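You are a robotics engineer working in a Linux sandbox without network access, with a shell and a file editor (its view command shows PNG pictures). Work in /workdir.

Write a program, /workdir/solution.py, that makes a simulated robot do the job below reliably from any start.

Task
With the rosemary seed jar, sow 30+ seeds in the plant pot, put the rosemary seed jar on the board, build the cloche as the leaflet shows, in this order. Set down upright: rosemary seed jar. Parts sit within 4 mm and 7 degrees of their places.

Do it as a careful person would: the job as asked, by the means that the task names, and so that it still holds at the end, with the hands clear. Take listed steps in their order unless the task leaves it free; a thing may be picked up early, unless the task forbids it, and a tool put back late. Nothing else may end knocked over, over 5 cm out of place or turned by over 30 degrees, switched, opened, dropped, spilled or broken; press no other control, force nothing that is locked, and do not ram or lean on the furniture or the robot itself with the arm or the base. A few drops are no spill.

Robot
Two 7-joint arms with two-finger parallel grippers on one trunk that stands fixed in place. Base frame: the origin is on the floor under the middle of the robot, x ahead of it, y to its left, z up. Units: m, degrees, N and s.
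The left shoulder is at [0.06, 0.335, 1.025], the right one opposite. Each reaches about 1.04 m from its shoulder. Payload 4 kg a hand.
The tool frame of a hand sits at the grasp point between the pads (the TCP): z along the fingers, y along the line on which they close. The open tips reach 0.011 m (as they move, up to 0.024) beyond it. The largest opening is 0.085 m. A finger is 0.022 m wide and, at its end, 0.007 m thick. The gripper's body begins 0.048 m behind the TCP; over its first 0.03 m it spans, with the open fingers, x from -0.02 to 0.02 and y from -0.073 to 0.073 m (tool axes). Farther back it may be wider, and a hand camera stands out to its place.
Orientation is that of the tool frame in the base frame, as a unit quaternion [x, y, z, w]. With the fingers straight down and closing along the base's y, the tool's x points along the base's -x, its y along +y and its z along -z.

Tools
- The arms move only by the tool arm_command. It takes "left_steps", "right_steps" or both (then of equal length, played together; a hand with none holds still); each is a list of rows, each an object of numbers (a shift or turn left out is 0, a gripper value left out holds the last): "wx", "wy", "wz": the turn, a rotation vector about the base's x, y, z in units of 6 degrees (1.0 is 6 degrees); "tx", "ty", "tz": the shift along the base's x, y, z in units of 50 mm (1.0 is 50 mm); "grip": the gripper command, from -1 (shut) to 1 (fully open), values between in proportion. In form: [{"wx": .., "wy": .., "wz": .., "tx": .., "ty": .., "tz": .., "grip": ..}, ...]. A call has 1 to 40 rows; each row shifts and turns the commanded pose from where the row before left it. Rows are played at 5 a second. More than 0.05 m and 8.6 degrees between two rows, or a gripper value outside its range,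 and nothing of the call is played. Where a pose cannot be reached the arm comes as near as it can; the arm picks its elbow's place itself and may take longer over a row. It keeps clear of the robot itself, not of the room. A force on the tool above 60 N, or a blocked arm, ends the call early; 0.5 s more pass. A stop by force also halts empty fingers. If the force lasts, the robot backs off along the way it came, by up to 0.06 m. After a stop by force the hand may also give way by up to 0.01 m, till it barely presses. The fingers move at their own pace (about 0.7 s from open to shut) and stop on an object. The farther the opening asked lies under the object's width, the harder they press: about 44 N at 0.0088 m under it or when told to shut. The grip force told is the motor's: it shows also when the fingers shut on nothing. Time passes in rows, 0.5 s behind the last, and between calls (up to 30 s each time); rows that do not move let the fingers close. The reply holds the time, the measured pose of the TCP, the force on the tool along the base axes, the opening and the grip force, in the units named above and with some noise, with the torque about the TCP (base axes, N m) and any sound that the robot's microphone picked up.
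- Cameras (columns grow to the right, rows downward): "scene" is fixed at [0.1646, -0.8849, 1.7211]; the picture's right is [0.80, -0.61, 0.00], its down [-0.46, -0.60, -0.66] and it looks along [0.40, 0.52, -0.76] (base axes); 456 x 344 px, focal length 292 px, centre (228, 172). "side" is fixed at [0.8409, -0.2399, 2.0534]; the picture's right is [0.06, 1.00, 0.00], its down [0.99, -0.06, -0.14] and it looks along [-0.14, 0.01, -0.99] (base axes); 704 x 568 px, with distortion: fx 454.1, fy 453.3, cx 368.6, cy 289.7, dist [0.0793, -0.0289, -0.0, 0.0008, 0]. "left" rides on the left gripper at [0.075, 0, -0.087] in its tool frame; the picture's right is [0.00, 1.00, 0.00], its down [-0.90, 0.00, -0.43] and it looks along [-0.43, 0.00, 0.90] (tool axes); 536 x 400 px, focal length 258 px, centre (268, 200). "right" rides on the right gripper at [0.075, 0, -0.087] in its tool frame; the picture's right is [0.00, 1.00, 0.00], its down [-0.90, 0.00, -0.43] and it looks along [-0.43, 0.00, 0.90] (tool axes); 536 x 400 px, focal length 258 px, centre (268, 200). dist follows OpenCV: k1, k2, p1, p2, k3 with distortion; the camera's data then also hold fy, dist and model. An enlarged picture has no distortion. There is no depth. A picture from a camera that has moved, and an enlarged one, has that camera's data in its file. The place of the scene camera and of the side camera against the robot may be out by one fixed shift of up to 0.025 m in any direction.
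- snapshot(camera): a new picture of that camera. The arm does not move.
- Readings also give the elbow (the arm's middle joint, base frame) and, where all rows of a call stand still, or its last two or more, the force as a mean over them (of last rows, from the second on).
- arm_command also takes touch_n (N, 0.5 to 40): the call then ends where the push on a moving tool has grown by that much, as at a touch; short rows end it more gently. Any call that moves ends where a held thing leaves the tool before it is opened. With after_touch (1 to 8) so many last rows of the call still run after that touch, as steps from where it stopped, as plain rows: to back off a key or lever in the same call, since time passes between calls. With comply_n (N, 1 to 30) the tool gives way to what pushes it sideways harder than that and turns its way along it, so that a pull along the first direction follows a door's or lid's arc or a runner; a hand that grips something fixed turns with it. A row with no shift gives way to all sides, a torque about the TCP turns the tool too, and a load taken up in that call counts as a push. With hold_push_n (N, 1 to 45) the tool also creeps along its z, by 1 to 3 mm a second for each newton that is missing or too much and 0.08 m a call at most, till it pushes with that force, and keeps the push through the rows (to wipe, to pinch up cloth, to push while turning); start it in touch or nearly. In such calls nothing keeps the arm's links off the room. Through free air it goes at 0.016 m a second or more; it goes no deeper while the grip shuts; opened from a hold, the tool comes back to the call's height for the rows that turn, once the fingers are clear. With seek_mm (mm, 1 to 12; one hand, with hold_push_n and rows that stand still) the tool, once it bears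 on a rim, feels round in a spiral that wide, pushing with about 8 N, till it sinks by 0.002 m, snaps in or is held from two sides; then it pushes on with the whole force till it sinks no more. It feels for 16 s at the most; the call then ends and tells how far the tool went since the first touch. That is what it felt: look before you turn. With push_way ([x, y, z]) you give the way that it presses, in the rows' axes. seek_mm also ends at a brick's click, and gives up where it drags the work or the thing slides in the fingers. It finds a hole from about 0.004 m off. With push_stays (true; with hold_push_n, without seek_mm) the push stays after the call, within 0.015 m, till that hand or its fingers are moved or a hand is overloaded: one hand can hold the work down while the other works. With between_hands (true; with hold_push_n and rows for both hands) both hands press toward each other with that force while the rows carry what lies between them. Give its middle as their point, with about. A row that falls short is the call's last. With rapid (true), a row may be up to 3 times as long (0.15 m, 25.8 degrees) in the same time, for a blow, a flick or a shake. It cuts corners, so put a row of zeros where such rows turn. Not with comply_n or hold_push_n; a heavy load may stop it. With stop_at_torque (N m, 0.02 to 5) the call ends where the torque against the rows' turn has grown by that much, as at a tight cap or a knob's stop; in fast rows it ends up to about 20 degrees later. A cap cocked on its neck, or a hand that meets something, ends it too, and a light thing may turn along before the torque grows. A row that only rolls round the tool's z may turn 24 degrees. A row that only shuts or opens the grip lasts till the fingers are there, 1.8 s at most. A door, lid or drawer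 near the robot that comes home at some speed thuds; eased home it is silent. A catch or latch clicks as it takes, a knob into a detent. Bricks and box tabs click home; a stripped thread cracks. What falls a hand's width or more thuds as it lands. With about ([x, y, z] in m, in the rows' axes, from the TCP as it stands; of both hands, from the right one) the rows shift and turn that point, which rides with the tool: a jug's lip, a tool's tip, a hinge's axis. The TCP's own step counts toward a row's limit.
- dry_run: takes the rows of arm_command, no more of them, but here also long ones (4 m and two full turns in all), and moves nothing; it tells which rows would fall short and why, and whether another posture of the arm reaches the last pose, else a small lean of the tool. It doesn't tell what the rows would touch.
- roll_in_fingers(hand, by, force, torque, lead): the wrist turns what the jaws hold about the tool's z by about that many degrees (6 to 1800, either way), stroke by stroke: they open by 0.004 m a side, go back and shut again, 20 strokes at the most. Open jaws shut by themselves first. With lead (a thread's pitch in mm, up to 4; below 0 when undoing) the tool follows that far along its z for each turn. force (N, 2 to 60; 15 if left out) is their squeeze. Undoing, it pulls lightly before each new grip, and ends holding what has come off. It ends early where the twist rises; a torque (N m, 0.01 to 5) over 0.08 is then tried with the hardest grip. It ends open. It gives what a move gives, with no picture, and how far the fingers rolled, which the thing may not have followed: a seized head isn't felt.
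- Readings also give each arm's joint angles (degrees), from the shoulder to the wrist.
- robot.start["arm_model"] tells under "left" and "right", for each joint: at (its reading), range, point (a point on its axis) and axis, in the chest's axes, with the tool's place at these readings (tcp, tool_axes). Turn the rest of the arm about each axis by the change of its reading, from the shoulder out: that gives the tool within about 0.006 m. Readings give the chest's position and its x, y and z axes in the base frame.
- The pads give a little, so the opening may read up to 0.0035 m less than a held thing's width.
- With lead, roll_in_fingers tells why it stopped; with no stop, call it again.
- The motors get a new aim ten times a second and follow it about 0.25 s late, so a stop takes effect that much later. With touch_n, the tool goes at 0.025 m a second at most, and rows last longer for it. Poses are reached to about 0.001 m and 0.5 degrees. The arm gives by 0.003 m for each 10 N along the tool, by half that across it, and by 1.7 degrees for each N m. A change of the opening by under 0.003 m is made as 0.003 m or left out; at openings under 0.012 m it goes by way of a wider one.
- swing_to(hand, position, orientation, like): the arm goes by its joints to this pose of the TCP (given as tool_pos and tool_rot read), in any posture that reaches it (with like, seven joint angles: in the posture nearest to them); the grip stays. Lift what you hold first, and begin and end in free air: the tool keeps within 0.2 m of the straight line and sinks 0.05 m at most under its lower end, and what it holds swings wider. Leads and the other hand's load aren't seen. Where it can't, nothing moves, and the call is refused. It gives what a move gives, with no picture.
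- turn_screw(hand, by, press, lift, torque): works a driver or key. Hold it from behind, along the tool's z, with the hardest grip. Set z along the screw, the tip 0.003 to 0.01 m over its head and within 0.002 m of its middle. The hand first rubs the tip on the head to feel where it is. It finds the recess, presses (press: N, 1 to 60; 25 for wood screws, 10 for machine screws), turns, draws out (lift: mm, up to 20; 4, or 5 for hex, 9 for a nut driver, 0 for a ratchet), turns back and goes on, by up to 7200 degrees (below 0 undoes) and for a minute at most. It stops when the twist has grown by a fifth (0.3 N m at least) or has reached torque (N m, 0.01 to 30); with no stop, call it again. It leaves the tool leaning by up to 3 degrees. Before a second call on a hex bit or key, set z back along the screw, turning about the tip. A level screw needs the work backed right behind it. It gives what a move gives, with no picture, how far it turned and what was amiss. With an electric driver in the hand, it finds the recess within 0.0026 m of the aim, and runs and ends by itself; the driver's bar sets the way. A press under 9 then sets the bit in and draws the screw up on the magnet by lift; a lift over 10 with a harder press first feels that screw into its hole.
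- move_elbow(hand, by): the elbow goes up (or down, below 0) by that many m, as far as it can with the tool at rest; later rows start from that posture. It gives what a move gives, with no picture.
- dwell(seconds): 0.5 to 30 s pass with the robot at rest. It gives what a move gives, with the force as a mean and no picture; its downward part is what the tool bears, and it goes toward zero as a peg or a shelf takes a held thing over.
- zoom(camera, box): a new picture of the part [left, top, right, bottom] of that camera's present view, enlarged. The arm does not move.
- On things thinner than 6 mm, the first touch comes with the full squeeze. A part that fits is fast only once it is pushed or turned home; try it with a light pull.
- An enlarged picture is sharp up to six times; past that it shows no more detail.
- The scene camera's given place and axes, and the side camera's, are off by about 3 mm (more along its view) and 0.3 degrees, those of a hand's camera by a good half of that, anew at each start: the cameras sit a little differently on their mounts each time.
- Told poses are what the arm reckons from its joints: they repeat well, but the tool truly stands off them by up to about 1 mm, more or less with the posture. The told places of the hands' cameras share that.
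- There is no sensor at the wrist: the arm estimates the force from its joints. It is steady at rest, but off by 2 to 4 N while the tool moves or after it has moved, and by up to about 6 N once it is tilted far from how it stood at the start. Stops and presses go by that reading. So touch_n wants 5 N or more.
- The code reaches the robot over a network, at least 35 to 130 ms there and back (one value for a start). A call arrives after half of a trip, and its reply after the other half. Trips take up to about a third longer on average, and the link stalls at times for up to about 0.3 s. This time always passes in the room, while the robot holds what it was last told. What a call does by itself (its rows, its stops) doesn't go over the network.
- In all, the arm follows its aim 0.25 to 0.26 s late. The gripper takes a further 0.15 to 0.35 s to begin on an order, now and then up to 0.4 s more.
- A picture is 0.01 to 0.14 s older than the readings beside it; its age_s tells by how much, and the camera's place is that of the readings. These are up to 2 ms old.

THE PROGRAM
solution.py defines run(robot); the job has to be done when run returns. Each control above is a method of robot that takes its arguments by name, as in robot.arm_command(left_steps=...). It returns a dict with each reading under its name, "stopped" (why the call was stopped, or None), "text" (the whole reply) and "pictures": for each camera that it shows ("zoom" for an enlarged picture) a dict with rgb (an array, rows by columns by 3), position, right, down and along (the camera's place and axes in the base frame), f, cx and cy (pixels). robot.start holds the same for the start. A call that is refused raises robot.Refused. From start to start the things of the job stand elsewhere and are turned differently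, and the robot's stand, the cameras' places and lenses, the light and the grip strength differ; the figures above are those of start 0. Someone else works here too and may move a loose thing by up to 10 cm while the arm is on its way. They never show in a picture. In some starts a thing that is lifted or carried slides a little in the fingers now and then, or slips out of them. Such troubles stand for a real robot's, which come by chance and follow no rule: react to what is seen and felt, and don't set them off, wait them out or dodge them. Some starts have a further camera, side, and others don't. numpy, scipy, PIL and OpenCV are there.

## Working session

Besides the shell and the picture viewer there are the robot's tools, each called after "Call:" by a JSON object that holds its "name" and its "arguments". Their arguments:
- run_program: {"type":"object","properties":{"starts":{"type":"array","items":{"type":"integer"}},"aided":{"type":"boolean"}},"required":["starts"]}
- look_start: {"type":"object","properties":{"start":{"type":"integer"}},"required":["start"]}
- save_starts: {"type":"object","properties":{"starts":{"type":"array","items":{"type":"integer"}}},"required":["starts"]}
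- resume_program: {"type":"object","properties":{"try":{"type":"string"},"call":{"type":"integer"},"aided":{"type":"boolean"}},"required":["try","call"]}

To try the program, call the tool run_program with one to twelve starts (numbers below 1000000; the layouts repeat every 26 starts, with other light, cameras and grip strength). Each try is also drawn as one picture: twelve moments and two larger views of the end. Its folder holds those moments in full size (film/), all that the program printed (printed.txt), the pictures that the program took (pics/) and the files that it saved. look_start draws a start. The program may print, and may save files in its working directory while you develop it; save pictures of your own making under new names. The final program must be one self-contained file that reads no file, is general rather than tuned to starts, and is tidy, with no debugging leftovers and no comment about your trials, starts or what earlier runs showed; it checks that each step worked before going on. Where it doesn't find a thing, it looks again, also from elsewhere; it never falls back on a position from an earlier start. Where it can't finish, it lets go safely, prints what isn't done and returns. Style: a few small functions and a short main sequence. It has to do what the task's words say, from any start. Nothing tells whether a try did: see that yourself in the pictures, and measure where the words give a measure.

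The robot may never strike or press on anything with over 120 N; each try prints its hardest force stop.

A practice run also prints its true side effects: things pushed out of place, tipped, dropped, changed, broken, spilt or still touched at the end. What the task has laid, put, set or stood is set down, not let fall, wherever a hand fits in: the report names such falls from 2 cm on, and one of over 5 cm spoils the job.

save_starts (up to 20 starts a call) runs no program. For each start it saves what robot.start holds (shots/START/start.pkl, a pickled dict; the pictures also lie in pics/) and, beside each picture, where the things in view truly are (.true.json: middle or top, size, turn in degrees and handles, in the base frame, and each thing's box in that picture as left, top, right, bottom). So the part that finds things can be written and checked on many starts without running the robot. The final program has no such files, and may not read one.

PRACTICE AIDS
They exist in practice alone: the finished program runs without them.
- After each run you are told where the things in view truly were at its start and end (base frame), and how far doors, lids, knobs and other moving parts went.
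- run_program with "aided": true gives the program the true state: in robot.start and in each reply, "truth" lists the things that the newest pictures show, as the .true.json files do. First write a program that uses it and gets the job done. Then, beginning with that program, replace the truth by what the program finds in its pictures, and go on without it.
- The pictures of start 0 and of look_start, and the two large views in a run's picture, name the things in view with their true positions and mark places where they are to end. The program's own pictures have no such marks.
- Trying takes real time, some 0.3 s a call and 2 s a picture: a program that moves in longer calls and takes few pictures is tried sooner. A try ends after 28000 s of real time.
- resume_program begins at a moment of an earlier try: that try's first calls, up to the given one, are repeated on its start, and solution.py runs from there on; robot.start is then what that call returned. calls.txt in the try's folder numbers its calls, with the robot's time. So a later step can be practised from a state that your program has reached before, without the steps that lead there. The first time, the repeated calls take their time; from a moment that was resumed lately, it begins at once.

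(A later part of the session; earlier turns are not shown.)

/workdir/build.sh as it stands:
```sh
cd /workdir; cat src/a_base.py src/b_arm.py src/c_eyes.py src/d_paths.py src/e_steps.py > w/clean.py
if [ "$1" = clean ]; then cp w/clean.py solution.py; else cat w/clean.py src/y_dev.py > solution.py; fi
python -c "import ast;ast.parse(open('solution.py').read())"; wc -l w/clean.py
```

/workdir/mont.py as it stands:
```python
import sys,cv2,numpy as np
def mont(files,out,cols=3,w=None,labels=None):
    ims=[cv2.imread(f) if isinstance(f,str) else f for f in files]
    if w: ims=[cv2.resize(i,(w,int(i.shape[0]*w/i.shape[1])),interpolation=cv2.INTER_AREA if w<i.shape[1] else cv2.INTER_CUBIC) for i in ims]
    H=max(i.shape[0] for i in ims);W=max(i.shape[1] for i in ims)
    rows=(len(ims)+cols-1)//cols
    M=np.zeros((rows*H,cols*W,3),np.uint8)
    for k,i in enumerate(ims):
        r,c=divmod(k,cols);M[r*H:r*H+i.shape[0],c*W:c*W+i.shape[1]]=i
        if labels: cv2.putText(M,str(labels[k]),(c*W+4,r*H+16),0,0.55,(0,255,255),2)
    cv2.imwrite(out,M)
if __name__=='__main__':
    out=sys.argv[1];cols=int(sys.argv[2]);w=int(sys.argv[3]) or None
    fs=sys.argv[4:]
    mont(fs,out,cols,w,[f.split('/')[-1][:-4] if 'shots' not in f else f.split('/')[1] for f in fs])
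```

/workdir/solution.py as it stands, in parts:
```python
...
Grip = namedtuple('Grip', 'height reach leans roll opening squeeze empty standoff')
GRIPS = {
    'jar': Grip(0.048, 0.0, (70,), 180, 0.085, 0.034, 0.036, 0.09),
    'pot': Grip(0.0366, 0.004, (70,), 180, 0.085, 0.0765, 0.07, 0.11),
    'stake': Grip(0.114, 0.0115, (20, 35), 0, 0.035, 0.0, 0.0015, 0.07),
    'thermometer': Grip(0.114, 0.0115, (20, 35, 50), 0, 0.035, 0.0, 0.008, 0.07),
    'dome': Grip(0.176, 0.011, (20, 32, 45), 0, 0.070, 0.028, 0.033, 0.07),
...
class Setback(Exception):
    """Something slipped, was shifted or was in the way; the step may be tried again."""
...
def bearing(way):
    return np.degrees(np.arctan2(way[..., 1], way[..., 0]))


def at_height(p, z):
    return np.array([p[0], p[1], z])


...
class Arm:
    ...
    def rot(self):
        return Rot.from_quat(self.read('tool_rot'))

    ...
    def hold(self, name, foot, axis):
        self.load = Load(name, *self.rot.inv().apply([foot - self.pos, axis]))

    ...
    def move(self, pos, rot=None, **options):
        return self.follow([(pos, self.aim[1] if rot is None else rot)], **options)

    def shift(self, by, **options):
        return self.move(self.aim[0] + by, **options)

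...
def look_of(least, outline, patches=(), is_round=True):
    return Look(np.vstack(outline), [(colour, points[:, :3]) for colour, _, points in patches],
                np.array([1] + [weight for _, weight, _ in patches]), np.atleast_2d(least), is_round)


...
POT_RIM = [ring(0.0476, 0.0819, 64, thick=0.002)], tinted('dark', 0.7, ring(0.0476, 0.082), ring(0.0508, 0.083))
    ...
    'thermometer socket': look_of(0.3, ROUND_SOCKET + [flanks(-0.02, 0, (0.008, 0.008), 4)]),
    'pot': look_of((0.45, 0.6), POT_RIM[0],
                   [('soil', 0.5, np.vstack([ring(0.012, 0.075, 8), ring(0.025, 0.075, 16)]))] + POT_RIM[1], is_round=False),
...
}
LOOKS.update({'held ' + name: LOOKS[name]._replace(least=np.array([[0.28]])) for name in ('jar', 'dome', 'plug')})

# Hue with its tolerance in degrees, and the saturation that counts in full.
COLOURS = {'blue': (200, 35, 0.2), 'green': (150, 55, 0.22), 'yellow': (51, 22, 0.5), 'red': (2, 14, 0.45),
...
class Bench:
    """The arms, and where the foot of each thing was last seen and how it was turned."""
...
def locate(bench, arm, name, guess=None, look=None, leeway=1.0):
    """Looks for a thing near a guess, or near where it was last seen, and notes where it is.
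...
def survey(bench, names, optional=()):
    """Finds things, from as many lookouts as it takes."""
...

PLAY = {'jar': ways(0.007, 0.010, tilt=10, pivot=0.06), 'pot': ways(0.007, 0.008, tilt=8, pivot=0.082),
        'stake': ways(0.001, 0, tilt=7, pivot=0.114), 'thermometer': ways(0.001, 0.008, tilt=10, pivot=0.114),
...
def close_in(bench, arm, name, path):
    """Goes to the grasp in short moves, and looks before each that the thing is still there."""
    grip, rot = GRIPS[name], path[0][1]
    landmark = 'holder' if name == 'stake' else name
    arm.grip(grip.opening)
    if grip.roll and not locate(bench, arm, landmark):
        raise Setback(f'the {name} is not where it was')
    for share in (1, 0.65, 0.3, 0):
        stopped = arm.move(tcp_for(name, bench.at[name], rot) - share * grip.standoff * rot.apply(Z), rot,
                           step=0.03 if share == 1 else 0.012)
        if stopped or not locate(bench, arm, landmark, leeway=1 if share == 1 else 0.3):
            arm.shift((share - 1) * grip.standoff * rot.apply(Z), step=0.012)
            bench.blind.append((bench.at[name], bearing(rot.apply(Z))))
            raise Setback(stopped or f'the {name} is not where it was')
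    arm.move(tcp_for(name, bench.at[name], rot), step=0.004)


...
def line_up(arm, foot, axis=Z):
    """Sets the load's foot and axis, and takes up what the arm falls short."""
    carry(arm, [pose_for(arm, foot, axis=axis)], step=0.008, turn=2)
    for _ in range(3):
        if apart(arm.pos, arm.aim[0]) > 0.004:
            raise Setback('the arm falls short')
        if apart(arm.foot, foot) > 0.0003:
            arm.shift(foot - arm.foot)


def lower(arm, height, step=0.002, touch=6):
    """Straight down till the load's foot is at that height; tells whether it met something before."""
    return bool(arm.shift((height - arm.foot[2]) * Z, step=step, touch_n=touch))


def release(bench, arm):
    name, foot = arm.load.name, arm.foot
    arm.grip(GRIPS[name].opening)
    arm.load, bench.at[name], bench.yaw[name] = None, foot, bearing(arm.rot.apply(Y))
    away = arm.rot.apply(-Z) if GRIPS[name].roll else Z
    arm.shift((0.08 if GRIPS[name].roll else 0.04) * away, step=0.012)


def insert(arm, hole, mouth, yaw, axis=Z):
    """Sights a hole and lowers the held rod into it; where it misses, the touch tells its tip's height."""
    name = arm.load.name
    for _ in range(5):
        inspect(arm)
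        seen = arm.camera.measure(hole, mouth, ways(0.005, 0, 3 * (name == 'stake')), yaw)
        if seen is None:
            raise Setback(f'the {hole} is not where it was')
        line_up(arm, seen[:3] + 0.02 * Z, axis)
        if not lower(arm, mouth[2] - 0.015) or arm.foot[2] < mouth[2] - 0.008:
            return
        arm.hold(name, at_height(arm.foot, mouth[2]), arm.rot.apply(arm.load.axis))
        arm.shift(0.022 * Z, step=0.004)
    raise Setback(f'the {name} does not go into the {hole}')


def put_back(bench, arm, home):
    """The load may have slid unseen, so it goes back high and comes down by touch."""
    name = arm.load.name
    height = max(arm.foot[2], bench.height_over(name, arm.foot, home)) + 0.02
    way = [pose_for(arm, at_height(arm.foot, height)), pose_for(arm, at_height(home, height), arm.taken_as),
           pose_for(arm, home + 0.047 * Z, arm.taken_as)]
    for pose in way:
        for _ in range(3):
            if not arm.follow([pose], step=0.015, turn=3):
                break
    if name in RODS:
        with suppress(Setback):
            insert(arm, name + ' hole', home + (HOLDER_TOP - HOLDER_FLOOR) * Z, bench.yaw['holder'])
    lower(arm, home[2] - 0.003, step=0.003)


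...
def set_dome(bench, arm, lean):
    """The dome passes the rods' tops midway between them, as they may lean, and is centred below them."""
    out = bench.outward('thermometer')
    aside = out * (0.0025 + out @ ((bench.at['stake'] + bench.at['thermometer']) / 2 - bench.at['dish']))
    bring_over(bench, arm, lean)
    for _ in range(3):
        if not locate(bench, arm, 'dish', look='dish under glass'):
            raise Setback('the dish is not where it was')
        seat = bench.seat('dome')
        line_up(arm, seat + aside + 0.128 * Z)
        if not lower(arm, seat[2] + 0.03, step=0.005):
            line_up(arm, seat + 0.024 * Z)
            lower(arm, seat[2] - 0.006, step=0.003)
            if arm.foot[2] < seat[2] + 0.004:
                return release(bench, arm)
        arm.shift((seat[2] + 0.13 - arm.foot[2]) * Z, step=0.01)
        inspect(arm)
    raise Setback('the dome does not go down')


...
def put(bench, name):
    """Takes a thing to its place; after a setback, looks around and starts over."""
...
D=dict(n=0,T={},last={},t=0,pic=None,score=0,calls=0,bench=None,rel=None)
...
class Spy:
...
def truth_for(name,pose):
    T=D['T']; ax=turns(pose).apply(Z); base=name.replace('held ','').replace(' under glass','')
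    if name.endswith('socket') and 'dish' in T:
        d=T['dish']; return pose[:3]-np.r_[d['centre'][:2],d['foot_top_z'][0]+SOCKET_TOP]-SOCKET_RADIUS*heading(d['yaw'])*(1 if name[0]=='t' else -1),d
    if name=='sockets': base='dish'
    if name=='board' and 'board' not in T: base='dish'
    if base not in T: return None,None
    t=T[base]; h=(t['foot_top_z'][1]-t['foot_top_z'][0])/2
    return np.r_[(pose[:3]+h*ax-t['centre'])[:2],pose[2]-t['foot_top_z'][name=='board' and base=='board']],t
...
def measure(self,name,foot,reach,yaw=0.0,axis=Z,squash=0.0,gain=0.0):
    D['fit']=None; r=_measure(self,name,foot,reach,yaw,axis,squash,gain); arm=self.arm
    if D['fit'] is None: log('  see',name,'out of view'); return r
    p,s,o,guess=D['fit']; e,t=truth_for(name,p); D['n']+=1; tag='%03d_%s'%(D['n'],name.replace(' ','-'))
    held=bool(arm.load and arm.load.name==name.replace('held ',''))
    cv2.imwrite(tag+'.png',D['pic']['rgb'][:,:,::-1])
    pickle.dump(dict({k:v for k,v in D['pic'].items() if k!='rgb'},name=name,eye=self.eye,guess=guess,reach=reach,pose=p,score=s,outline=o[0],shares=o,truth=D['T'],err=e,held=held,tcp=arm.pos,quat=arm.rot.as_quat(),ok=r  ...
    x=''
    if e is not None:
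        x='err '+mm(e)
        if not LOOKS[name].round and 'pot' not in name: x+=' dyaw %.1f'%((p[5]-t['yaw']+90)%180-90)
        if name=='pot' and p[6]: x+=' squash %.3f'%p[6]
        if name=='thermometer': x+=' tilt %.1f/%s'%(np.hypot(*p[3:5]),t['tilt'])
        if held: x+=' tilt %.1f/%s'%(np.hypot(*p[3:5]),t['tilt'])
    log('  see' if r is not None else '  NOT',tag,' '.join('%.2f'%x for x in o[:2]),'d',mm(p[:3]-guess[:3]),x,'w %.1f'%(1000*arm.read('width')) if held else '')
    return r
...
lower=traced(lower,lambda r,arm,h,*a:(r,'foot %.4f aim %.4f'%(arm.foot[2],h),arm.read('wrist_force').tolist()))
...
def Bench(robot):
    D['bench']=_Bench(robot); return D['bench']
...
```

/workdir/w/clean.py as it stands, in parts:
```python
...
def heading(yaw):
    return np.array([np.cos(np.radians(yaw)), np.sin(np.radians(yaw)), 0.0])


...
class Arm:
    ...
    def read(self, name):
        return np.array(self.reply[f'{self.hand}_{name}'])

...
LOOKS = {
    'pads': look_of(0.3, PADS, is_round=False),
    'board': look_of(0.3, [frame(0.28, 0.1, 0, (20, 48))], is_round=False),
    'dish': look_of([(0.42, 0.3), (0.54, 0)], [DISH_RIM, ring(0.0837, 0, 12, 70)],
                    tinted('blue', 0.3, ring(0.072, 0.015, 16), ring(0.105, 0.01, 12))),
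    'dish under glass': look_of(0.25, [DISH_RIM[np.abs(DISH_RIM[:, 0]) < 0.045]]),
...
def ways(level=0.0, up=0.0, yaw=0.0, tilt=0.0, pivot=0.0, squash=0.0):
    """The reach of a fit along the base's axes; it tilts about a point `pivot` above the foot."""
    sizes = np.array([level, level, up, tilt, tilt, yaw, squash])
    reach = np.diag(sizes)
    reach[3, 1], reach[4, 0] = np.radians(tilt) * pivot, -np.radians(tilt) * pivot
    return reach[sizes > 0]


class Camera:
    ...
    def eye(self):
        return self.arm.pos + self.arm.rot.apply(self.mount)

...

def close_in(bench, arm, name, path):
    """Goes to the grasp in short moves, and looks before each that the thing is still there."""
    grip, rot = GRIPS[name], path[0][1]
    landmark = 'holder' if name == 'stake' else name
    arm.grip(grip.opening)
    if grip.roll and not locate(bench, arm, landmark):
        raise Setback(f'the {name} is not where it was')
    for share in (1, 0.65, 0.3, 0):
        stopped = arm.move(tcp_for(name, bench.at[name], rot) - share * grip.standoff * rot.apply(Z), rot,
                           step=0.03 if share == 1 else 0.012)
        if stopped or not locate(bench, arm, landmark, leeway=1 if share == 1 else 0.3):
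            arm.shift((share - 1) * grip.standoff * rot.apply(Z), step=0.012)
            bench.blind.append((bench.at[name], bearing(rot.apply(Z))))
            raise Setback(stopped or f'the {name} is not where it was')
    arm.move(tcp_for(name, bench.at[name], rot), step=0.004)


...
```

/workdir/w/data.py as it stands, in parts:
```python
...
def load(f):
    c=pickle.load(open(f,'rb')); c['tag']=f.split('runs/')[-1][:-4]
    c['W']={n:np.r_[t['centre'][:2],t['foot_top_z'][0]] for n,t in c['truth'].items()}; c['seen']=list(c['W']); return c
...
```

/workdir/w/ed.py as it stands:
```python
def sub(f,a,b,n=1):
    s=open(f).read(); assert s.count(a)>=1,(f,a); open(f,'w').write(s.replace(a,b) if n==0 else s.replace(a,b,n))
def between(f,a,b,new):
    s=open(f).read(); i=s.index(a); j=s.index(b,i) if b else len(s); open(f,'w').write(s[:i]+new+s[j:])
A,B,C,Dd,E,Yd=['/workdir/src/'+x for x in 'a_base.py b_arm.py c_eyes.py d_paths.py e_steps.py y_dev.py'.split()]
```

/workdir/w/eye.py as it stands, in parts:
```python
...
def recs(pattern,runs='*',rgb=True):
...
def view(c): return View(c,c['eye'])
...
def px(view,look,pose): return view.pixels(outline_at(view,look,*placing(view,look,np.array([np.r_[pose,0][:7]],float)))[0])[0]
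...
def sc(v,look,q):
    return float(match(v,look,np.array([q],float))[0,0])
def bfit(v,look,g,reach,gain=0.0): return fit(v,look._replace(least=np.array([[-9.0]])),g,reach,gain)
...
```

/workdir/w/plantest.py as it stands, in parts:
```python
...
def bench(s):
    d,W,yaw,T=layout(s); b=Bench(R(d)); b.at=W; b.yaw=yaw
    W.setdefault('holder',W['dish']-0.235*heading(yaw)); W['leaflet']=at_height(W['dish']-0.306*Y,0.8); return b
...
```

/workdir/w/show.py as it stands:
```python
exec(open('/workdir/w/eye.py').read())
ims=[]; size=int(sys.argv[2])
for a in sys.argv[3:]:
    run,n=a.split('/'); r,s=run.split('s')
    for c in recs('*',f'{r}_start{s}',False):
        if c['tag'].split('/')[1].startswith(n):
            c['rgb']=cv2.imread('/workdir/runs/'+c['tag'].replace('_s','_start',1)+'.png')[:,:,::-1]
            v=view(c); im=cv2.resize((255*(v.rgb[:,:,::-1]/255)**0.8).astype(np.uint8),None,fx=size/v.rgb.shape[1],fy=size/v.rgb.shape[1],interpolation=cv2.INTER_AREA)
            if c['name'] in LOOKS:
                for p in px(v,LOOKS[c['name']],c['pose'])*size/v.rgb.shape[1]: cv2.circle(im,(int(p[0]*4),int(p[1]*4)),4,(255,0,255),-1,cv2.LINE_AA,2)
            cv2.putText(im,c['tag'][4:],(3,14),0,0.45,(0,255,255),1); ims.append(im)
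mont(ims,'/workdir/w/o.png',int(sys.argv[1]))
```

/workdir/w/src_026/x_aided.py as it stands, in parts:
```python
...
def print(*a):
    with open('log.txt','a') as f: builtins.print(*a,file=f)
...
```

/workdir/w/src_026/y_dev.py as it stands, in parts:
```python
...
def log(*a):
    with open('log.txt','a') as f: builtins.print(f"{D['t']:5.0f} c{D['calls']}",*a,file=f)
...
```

Call:
{"name": "resume_program", "arguments": {"try": "027_start72", "call": 141, "aided": true}}

```text
start 72: the program ran to its end; ended at 334 s after 60 calls; force stops 0; side effects: pot is still touched; picture: runs/029_start72/film.png
truly, at the start (base frame, m): rosemary seed jar middle [0.666, 0.416, 0.843], turned -79.0 degrees; plant pot middle [0.909, 0.007, 0.846], turned 99.0 degrees; board top [0.665, 0.063, 0.808], turned -86.0 degrees; cloche dish middle [0.665, 0.063, 0.826], turned -86.0 degrees; plant stake middle [0.605, 0.292, 0.869], turned -86.0 degrees; stem thermometer middle [0.697, 0.303, 0.869], turned -86.0 degrees; clear dome middle [0.678, -0.131, 0.901], turned -86.0 degrees; vent plug middle [0.705, 0.216, 0.82], turned -86.0 degrees; stake holder middle [0.65, 0.298, 0.823], turned -86.0 degrees
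truly, at the end (base frame, m): rosemary seed jar middle [0.599, 0.178, 0.851], turned -90.0 degrees; plant pot middle [0.917, 0.002, 0.846], turned 99.0 degrees; board top [0.665, 0.063, 0.808], turned -86.0 degrees; cloche dish middle [0.665, 0.063, 0.826], turned -86.0 degrees; plant stake middle [0.605, 0.292, 0.869], turned -86.0 degrees; stem thermometer middle [0.697, 0.303, 0.869], turned -86.0 degrees; clear dome middle [0.678, -0.131, 0.901], turned -86.0 degrees; vent plug middle [0.705, 0.216, 0.82], turned -86.0 degrees; lined paper middle [1.142, 0.07, 0.804]; cloche board middle [0.665, 0.063, 0.804], turned -86.0 degrees; label drawer middle [0.721, 0.05, 0.689], slid to 0.0 (shut 0.0, open 0.3); plant label middle [0.845, -0.249, 0.804], turned -80.0 degrees; teaspoon middle [0.96, 0.275, 0.81], turned 7.0 degrees; wooden dibber middle [0.835, 0.351, 0.813], turned 82.0 degrees; soil tamper middle [0.925, 0.38, 0.839], turned -90.0 degrees; watering can middle [1.14, -0.31, 0.897], turned -180.0 degrees
truly, parts that move: seed drawer slides from 0 (shut) to 300 (open) mm: 0 at the start, 0 to 0 on the way, 0 at the end; label drawer slides from 0 (shut) to 300 (open) mm: 0 at the start, 0 to 0 on the way, 0 at the end; mister nozzle turns from 0 (shut) to 90 (open) degrees: 90 at the start, 90 to 90 on the way, 90 at the end; mister trigger turns from 0 (shut) to 20 (open) degrees: -0 at the start, -0 to -0 on the way, -0 at the end
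a None h 39.5 0.0851 0.1 ([0.909, 0.007, 0.846], 0) []
0 0.082 None h 39.4 0.0825 0.4 ([0.909, 0.008, 0.846], 0) []
0 0.079 None h 39.7 0.0792 0.9 ([0.91, 0.008, 0.846], 0) []
0 0.076 None h 39.6 0.0762 3.6 ([0.911, 0.006, 0.846], 0) []
up None h 44.3 0.0851 0.1 ([0.911, 0.006, 0.846], 0) []
1 0.082 None h 44.5 0.0825 0.7 ([0.911, 0.006, 0.846], 0) []
1 0.079 None h 43.9 0.0799 0.8 ([0.912, 0.006, 0.846], 0) []
1 0.076 None h 44.2 0.0762 4.0 ([0.912, 0.005, 0.846], 0) []
up None h 48.6 0.0851 0.2 ([0.912, 0.005, 0.846], 0) []
2 0.082 None h 48.8 0.0829 0.7 ([0.912, 0.005, 0.846], 0) []
2 0.079 None h 49.6 0.0792 2.8 ([0.913, 0.005, 0.846], 0) []
2 0.076 None h 50.0 0.0773 5.3 ([0.914, 0.005, 0.846], 0) []
up None h 54.2 0.0851 0.0 ([0.914, 0.004, 0.846], 0) []
3 0.082 None h 54.6 0.0821 1.1 ([0.915, 0.004, 0.846], 0) []
3 0.079 None h 54.7 0.0803 3.1 ([0.916, 0.003, 0.846], 0) []
up None h 59.0 0.0851 0.2 ([0.916, 0.003, 0.846], 0) []
4 0.082 None h 59.4 0.0818 1.6 ([0.916, 0.003, 0.846], 0) []
4 0.079 None h 59.4 0.0792 2.5 ([0.917, 0.002, 0.846], 0) []
up None h 63.3 0.0851 0.1 ([0.917, 0.002, 0.846], 0) []
```

```bash
cd /workdir && sed -n '131,160p' runs/027_start71/log.txt | cut -c1-140; echo; sed -n '192,234p' runs/027_start69/log.txt | grep -v "_dome " | cut -c1-140
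```

```text
  567 c321 INJECT thermometer socket
  567 c321 PRINT Setback: the thermometer socket is not where it was.
  577 c325   see 099_held-thermometer 0.70 d [1.7 -0.3 -3.4] err [-0.1 0.1 -1.5] tilt 0.8/1 w 13.7
  577 c326   see 100_thermometer-hole 0.57 d [0.7 -0.4 0.0]  
  584 c329 lower (False, 'foot 0.8212 aim 0.8218', [0.6, 1.2, 0.9])
  586 c330 lower (False, 'foot 0.8104 aim 0.8088', [0.8, 1.0, 3.2])
  609 c335 begin ('right', 'y0 l36', ['l0', 'r0', 'l1'])
  609 c340   see 102_dish 0.66 0.36 d [0.4 -0.8 0.0] err [1.4 2.2 0.0] 
  609 c341   see 103_thermometer 0.63 1.00 d [-3.6 16.4 0.0] err [3.7 3.3 0.8] tilt 7.3/7 
  631 c343 begin ('left', 'y-12 l20', ['l3', 'rinf', 'r0'])
  633 c346   see 104_thermometer 0.70 1.00 d [-6.3 9.9 0.0] err [2.0 0.5 0.8] tilt 6.1/7 
  635 c348   see 105_thermometer 0.68 1.00 d [-5.1 11.3 0.0] err [2.0 0.3 0.8] tilt 6.4/7 
  637 c350   see 106_thermometer 0.68 1.00 d [-6.6 11.0 0.0] err [1.3 -0.0 0.8] tilt 6.3/7 
  638 c352   see 107_thermometer 0.70 1.00 d [-6.4 11.4 0.0] err [1.5 -0.0 0.8] tilt 6.9/7 
  643 c356 stop: stopped in row 5 (left hand): the held thing left the tool;  F [-0.1, 0.0, 0.2] w 0.0 []
  645 c357 PRINT Setback: the thermometer has slipped.
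  670 c362 begin ('right', 'y0 l36', ['l0', 'r0', 'l1'])
  670 c363 MOVED thermometer [0.0 -5.0 0.0] yaw 21.0 tilt 9
  670 c367   see 109_dish 0.67 0.36 d [0.4 -0.8 0.0] err [1.4 2.2 0.0] 
  670 c368   see 110_thermometer 0.63 1.00 d [-8.4 14.3 0.0] err [4.4 2.2 0.8] tilt 8.0/9 
  693 c370 begin ('left', 'y-12 l20', ['l3', 'rinf', 'r0'])
  696 c373   see 111_thermometer 0.73 1.00 d [-11.2 11.5 0.0] err [1.7 0.0 0.8] tilt 8.1/9 
  697 c375   see 112_thermometer 0.73 1.00 d [-9.1 13.7 0.0] err [2.1 0.1 0.8] tilt 8.5/9 
  699 c377   see 113_thermometer 0.67 1.00 d [-12.2 14.5 0.0] err [0.4 0.7 0.8] tilt 9.0/9 
  701 c379   see 114_thermometer 0.71 1.00 d [-10.5 13.4 0.0] err [1.0 0.2 0.8] tilt 8.8/9 
  707 c384 MOVED holder [-1.0 -5.0 0.0] yaw -1.0 tilt 0
  707 c384   see 115_held-thermometer 0.71 d [-13.5 7.1 3.2] err [-0.6 0.5 4.0] tilt 7.8/7 w 14.0
  714 c388   see 116_held-thermometer 0.59 d [-0.1 -0.4 -0.2] err [-1.4 0.1 2.3] tilt 2.1/2 w 14.0
  714 c388 bring_over ('y0 l28', ['l3'])
  720 c392   see 117_held-thermometer 0.65 d [-0.2 -0.4 -0.1] err [-2.1 -0.3 2.6] tilt 1.8/2 w 14.0

  789 c473   see 137_held-dome 0.51 0.71 d [1.4 -1.9 -0.4] err [0.7 -1.2 -1.1] tilt 0.5/0 w 36.7
  796 c477   see 138_held-dome 0.45 0.62 d [0.6 -0.1 0.3] err [1.7 -1.1 0.2] tilt 0.3/1 w 36.7
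  796 c477 bring_over ('y38 l20', ['r0'])
  796 c478   see 139_dish-under-glass 0.49 d [-3.2 -0.4 0.0] err [-1.0 -2.1 0.0] 
  802 c480 lower (False, 'foot 0.8454 aim 0.8450', [1.0, -0.9, 1.6])
  806 c483 stop: stopped in row 7 (right hand): the force on the tool changed F [2.5, -0.1, 1.4] w 0.0367 []
  806 c483 lower (True, 'foot 0.8277 aim 0.8090', [2.5, -0.1, 1.4])
  809 c485   see 140_held-dome 0.45 0.64 d [-0.4 2.6 -0.5] err [1.8 0.8 0.8] tilt 0.8/1 w 36.7
  809 c486   see 141_dish-under-glass 0.52 d [0.3 0.0 0.0] err [-0.7 -2.0 0.0] 
  818 c491 lower (False, 'foot 0.8453 aim 0.8450', [1.8, 1.0, 0.0])
  823 c496 stop: stopped in row 7 (right hand): the force on the tool changed F [2.0, 1.1, 0.0] w 0.0367 []
  823 c496 lower (True, 'foot 0.8271 aim 0.8090', [2.0, 1.1, 0.0])
  826 c498   see 142_held-dome 0.41 0.65 d [0.8 2.8 -0.3] err [3.2 2.1 0.6] tilt 0.6/1 w 36.7
  826 c499   see 143_dish-under-glass 0.52 d [-0.2 -0.2 0.0] err [-1.0 -2.2 0.0] 
  833 c502 lower (False, 'foot 0.8445 aim 0.8450', [0.2, -1.6, -0.2])
  837 c507 stop: stopped in row 3 (right hand): the force on the tool changed F [-0.7, -1.2, 0.5] w 0.0367 []
  837 c507 lower (True, 'foot 0.8378 aim 0.8090', [-0.7, -1.2, 0.5])
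  840 c509   see 144_held-dome 0.41 0.62 d [-3.5 -4.0 0.9] err [1.2 -0.0 2.0] tilt 1.2/1 w 36.7
  840 c509 PRINT Setback: the dome does not go down.
  851 c513 stop: stopped in row 17 (right hand): the force on the tool change F [0.7, -0.9, 0.5] w 0.0367 []
  851 c513 lower (True, 'foot 0.8072 aim 0.8039', [0.7, -0.9, 0.5])
  862 c517 begin ('right', 'y0 l36', ['l0', 'r0'])
  862 c522   see 146_dish 0.65 0.42 d [-0.1 0.6 0.0] err [1.9 -1.4 0.0] 
  873 c524 begin ('right', 'y12 l20', ['linf', 'r0'])
  887 c538   see 152_held-dome 0.51 0.73 d [1.3 -1.4 -0.9] err [1.4 -0.7 -1.7] tilt 0.4/0 w 36.7
  894 c542   see 153_held-dome 0.44 0.63 d [1.1 -0.7 0.4] err [1.8 -1.0 0.8] tilt 0.6/1 w 36.7
  894 c542 bring_over ('y39 l20', ['r0'])
  894 c543   see 154_dish-under-glass 0.55 d [0.3 0.4 0.0] err [-0.6 -1.8 0.0] 
  902 c548 lower (False, 'foot 0.8452 aim 0.8450', [0.7, -0.3, -0.3])
  907 c552 stop: stopped in row 7 (right hand): the force on the tool changed F [2.1, 1.5, 0.5] w 0.0367 []
  907 c552 lower (True, 'foot 0.8277 aim 0.8090', [2.1, 1.5, 0.5])
  910 c554   see 155_held-dome 0.42 0.63 d [-3.6 2.3 0.1] err [1.2 0.3 1.7] tilt 1.4/1 w 36.7
  910 c555   see 156_dish-under-glass 0.52 d [-0.1 0.1 0.0] err [-0.8 -1.7 0.0] 
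  918 c560 lower (False, 'foot 0.8453 aim 0.8450', [3.4, -0.9, 0.1])
  922 c563 stop: stopped in row 11 (right hand): the force on the tool change F [1.5, 1.8, 1.5] w 0.0367 []
  922 c563 lower (True, 'foot 0.8177 aim 0.8090', [1.5, 1.8, 1.5])
  925 c566 sits ('dome', True)
```

```bash
cd /workdir && cat w/eye.py | head -30; cat > w/t21.py <<'E'
exec(open('/workdir/w/eye.py').read())
import os
R=[]
for d in sorted(glob.glob('/workdir/runs/'+sys.argv[1])):
    r=os.path.basename(d); A=recs('*',r,False)
    k=[i for i,c in enumerate(A) if c['name']=='dish under glass' and c['ok']]
    if not k: continue
    i=k[0]; a,b=A[i-1],A[i]
    if a['name']!='held dome' or a['err'] is None or b['err'] is None: continue
    e=Rot.from_quat(b['quat']).as_euler('ZYZ',degrees=True); f=heading(e[0]); l=heading(e[0]+90)
    rel=1000*(b['err']-a['err']); L=open(d+'/log.txt').read(); n=L.count('dish-under-glass')
    R.append([1000*a['err']@f,1000*a['err']@l,1000*b['err']@f,1000*b['err']@l,rel@f,rel@l])
    if np.hypot(*rel[:2])>2 or n>1: print(r[:3],r[9:],'y%.0f l%.0f'%(e[0],180-e[1]),np.round(R[-1],1),'dz %.1f'%(1000*a['err'][2]),'tilt %.1f/%d'%(np.hypot(*a['pose'][3:5]),a['truth']['dome']['tilt']),n)
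print(len(R),np.mean(R,0).round(2),np.std(R,0).round(2))
E
python w/t21.py '02[0-7]*'; python w/show.py 2 640 027s69/138 027s69/139
```

```text
import sys,time,glob,pickle; sys.path[:0]=['/workdir/w','/workdir']
exec(open('/workdir/w/clean.py').read())
from mont import mont
np.set_printoptions(linewidth=200,suppress=True,precision=2)
def recs(pattern,runs='*',rgb=True):
    out=[]
    for f in sorted(glob.glob(f'/workdir/runs/{runs}/[0-9][0-9][0-9]_{pattern}.pkl')):
        c=pickle.load(open(f,'rb'))
        if 'eye' not in c: continue
        c['tag']=f.split('runs/')[-1][:-4].replace('start','s')
        if rgb: c['rgb']=cv2.imread(f[:-4]+'.png')[:,:,::-1]
        out.append(c)
    return out
def view(c): return View(c,c['eye'])
def foot(c,n):
    t=c['truth'][n]; return np.r_[t['centre'][:2],t['foot_top_z'][0],0,0,t['yaw']]
def px(view,look,pose): return view.pixels(outline_at(view,look,*placing(view,look,np.array([np.r_[pose,0][:7]],float)))[0])[0]
def over(view,look,pose,size=400,margin=1.15,gamma=0.7,label=None):
    u=px(view,look,pose); H,W=view.rgb.shape[:2]; v=np.clip(u,0,[W,H]); m=(v.min(0)+v.max(0))/2; r=max(12,(v.max(0)-v.min(0)).max()/2*margin); k=size/(2*r)
    M=np.array([[k,0,size/2-k*m[0]],[0,k,size/2-k*m[1]]])
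    im=cv2.warpAffine((255*(view.rgb[:,:,::-1]/255)**gamma).astype(np.uint8),M,(size,size),flags=cv2.INTER_CUBIC)
    for p in (u-m)*k+size/2: cv2.circle(im,(int(p[0]*4),int(p[1]*4)),5,(255,0,255),-1,cv2.LINE_AA,2)
    if label: cv2.putText(im,label,(3,14),0,0.45,(0,255,255),1)
    return im
def sc(v,look,q):
    return float(match(v,look,np.array([q],float))[0,0])
def bfit(v,look,g,reach,gain=0.0): return fit(v,look._replace(least=np.array([[-9.0]])),g,reach,gain)
def tune(make,p0,items,reach,rounds=3,span=0.0015):
    p=np.array(p0,float)
    for r in range(rounds):
021 39 y36 l20 [-0.2  0.3  1.9  0.7  2.1  0.3] dz 0.2 tilt 0.5/0 1
021 44 y35 l20 [-0.3  0.   0.5  0.3  0.8  0.2] dz -0.3 tilt 0.2/0 2
021 46 y34 l19 [-0.4  0.5  0.4  0.8  0.8  0.3] dz 0.9 tilt 0.6/1 3
021 49 y47 l20 [-0.6  0.8  1.3  1.5  1.9  0.7] dz -0.4 tilt 0.2/0 1
022 40 y12 l32 [0.  0.7 3.8 2.  3.8 1.3] dz 0.1 tilt 0.1/0 2
022 46 y36 l31 [ 0.4 -0.1  2.8  0.9  2.4  1. ] dz 1.2 tilt 0.3/1 1
022 51 y13 l32 [ 0.2  0.  -2.3  0.2 -2.5  0.2] dz 0.3 tilt 0.8/1 1
024 62 y12 l19 [-0.8  0.4  1.7  1.   2.5  0.6] dz 1.0 tilt 0.4/0 1
027 68 y24 l20 [-1.  -0.1 -1.3  0.1 -0.3  0.2] dz 0.1 tilt 0.6/0 2
027 69 y35 l20 [ 0.2 -0.2 -1.9 -1.1 -2.2 -0.8] dz -0.9 tilt 0.1/0 6
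027 71 y36 l20 [-0.7 -1.1  0.1 -1.7  0.9 -0.6] dz -0.0 tilt 0.3/0 2
027 72 y24 l31 [ 1.  -0.3  2.1 -0.1  1.1  0.2] dz 0.5 tilt 0.2/0 2
39 [-0.45 -0.09  0.01 -0.01  0.46  0.09] [0.67 0.64 1.39 1.06 1.21 0.69]
```

View /workdir/w/o.png

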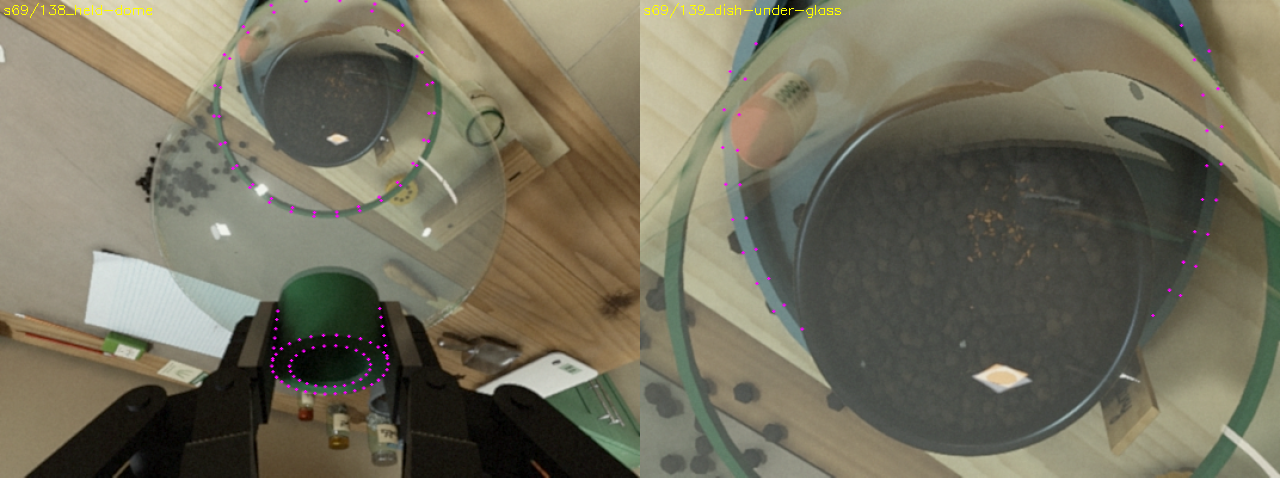

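```bash
cd /workdir && cat > w/t22.py <<'E'
exec(open('/workdir/w/eye.py').read())
P=[c for c in recs('pot','02[0-7]*',False) if c['err'] is not None]
bad=sorted([(round(c['shares'][1],2),round(c['shares'][0],2)) for c in P if np.hypot(*c['err'][:2])>0.02 and c['shares'][0]>0.45])[::-1]
good=sorted([(round(c['shares'][1],2),round(c['shares'][0],2)) for c in P if np.hypot(*c['err'][:2])<0.008])
print('false',np.array(bad[:10]).tolist()); print('true',np.array(good[:10]).tolist())
H=[c for c in recs('holder','02[0-7]*',False) if c['ctx']=='close_in' and np.abs(c['reach']).max()<4]
print(len(H),np.sort([c['shares'][0] for c in H])[:20])
rnd=np.random.default_rng(1); S=[]
for c in H[::5]:
    c['rgb']=cv2.imread('/workdir/runs/'+c['tag'].replace('_s','_start',1)+'.png')[:,:,::-1]; v=view(c)
    g=np.r_[c['pose'],0][:7]; look=LOOKS['holder']; u=px(v,look,g); ins=((u>0)&(u<v.rgb.shape[1::-1])).all(1); look=look._replace(outline=look.outline[ins])
    for k in range(3):
        a=rnd.uniform(0,360); h=g.copy(); h[:3]+=heading(a)*rnd.uniform(0.012,0.05)
        p=bfit(v,look,h,0.3*ways(0.016,0.004,8)); S.append(sc(v,look,p))
print(len(S),np.sort(S)[::-1][:25])
E
python w/t22.py; cat w/t14.py
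```

```text
exec(open('/workdir/w/eye.py').read())
import os
def squash(c,yaw):
    v=view(c); g=foot(c,'pot'); g[5]=yaw; best=(-1,0)
    for sq in (1,0.985,0.97,0.955,0.94,0.925,0.91):
        look=look_of(0.5,pot_rim(sq)[0],is_round=False)
        rng=np.random.default_rng(0); p=g.copy()
        for s in (0.002,0.001,0.0005,0.0003):
            P=p+np.vstack([np.zeros(6),rng.normal(size=(400,6))*[s,s,s/2,0,0,0]]); sc_=match(v,look,P)[:,0]; p=P[sc_.argmax()]
        best=max(best,(sc_.max(),sq))
    return '%.3f(%.2f)'%best[::-1]
for d in sorted(glob.glob('/workdir/runs/'+sys.argv[1])):
    r=os.path.basename(d); H=recs('held-pot',r); S=[c for c in recs('pot',r) if H and c['tag']>H[-1]['tag'] and 'pot' in c['truth']]
    if not H or not S or 'pot' not in H[0]['truth']: continue
    ty=lambda c: bearing(Rot.from_quat(c['quat']).apply(Y))
    print(r,'grip height',[round(1000*(c['tcp'][2]-c['truth']['pot']['foot_top_z'][0])) for c in H],'held',squash(H[0],ty(H[0])),squash(H[-2],ty(H[-2])),squash(H[-1],ty(H[-1])),'after',squash(S[0],ty(H[-1])),flush=True)Traceback (most recent call last):
  File "/workdir/w/t22.py", line 4, in <module>
    good=sorted([(round(c['shares'][1],2),round(c['shares'][0],2)) for c in P if np.hypot(*c['err'][:2])<0.008])
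                        ~^^^^^^^^^^
KeyError: 'shares'
```

```bash
cd /workdir && sed -i "s/if c\['err'\] is not None\]/if c['err'] is not None and 'shares' in c]/; s/if c\['ctx'\]=='close_in'/if 'shares' in c and c['ctx']=='close_in'/" w/t22.py && python w/t22.py
```

```text
false [[0.17, 0.77], [0.03, 0.83], [0.0, 0.84]]
true [[0.58, 0.84], [0.58, 0.84], [0.62, 0.84], [0.62, 0.84], [0.62, 0.85], [0.66, 0.82], [0.67, 0.81], [0.67, 0.85], [0.67, 0.86], [0.67, 0.86]]
135 [0.3  0.33 0.35 0.38 0.4  0.41 0.41 0.43 0.44 0.47 0.48 0.5  0.51 0.51 0.53 0.54 0.54 0.54 0.55 0.56]
81 [0.43 0.42 0.42 0.42 0.41 0.41 0.4  0.39 0.39 0.34 0.32 0.32 0.31 0.31 0.31 0.29 0.29 0.29 0.29 0.28 0.28 0.28 0.28 0.28 0.27]
```

```bash
cd /workdir && python - <<'E'
exec(open('w/ed.py').read())
sub(A,"'pot': Grip(0.0366,","'pot': Grip(0.044,")
sub(C,"'pot': look_of((0.45, 0.6), POT_RIM[0],","'pot': look_of([(0.45, 0.6), (0.65, 0.4)], POT_RIM[0],")
sub(C,"""('jar', 'dome', 'plug')})
""","""('jar', 'dome', 'plug')})
LOOKS['holder from near'] = LOOKS['holder']._replace(least=np.array([[0.25]]))
""")
sub(E,"""    landmark = 'holder' if name == 'stake' else name
""","""    landmark, look = ('holder', 'holder from near') if name == 'stake' else (name, name)
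""")
sub(E,"not locate(bench, arm, landmark, leeway=1 if share == 1 else 0.3)","not locate(bench, arm, landmark, look=look, leeway=1 if share == 1 else 0.3)")
sub(E,"'pot': ways(0.007, 0.008, tilt=8, pivot=0.082)","'pot': ways(0.007, 0.010, tilt=8, pivot=0.082)")
between(E,"def release(","def insert(",'''def release(bench, arm):
    """Opens and draws away; beside the tapered pot the hand first sinks back to where there is room."""
    name, foot, grip = arm.load.name, arm.foot, GRIPS[arm.load.name]
    arm.grip(grip.opening)
    arm.load, bench.at[name], bench.yaw[name] = None, foot, bearing(arm.rot.apply(Y))
    if name == 'pot':
        arm.move(at_height(arm.pos, foot[2] + grip.height - 0.003), step=0.004)
    arm.shift(arm.rot.apply(-0.08 * Z) if grip.roll else 0.04 * Z, step=0.012)


''')
sub(E,"""    lower(arm, home[2] - 0.003, step=0.003)
""","""    if lower(arm, home[2] - 0.003, step=0.003) and name == 'pot':
        arm.hold(name, at_height(arm.foot, home[2]), Z)
""")
sub(E,'''and is centred below them."""
''','''and is centred below them.

    The dish is seen least well along the camera's view, so after a touch the dome is tried farther and nearer.
    """
''')
sub(E,"""    for _ in range(3):
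        if not locate(bench, arm, 'dish', look='dish under glass'):""","""    for nudge in (0, 0.0025, -0.0025, 0):
        if not locate(bench, arm, 'dish', look='dish under glass'):""")
sub(E,"line_up(arm, seat + 0.024 * Z)","line_up(arm, seat + nudge * heading(bearing(arm.rot.apply(Z))) + 0.024 * Z)")
sub(Yd,"""'w %.1f'%(1000*arm.read('width')) if held""","""'w %.1f f %.1f'%(1000*arm.read('width'),arm.read('finger_force')) if held""")
sub(Yd,".replace(' under glass','')",".replace(' under glass','').replace(' from near','')")
E
cat > w/x5.py <<'E'

# ======================= pot trial
_w2=watch
def watch(*a):
    D['w2']=D.get('w2',0)+1
    if D['w2']<3: log('INJECT watch'); raise Setback('the dish was moved')
def run(robot):
    robot=Spy(robot); bench=Bench(robot)
    survey(bench,['dish','board','stake','dome','plug','jar','pot'])
    try: put(bench,'pot')
    except Exception: print('EXC',traceback.format_exc()[-500:])
E
sh build.sh && cat w/x5.py >> solution.py
```

```text
1133 w/clean.py
```

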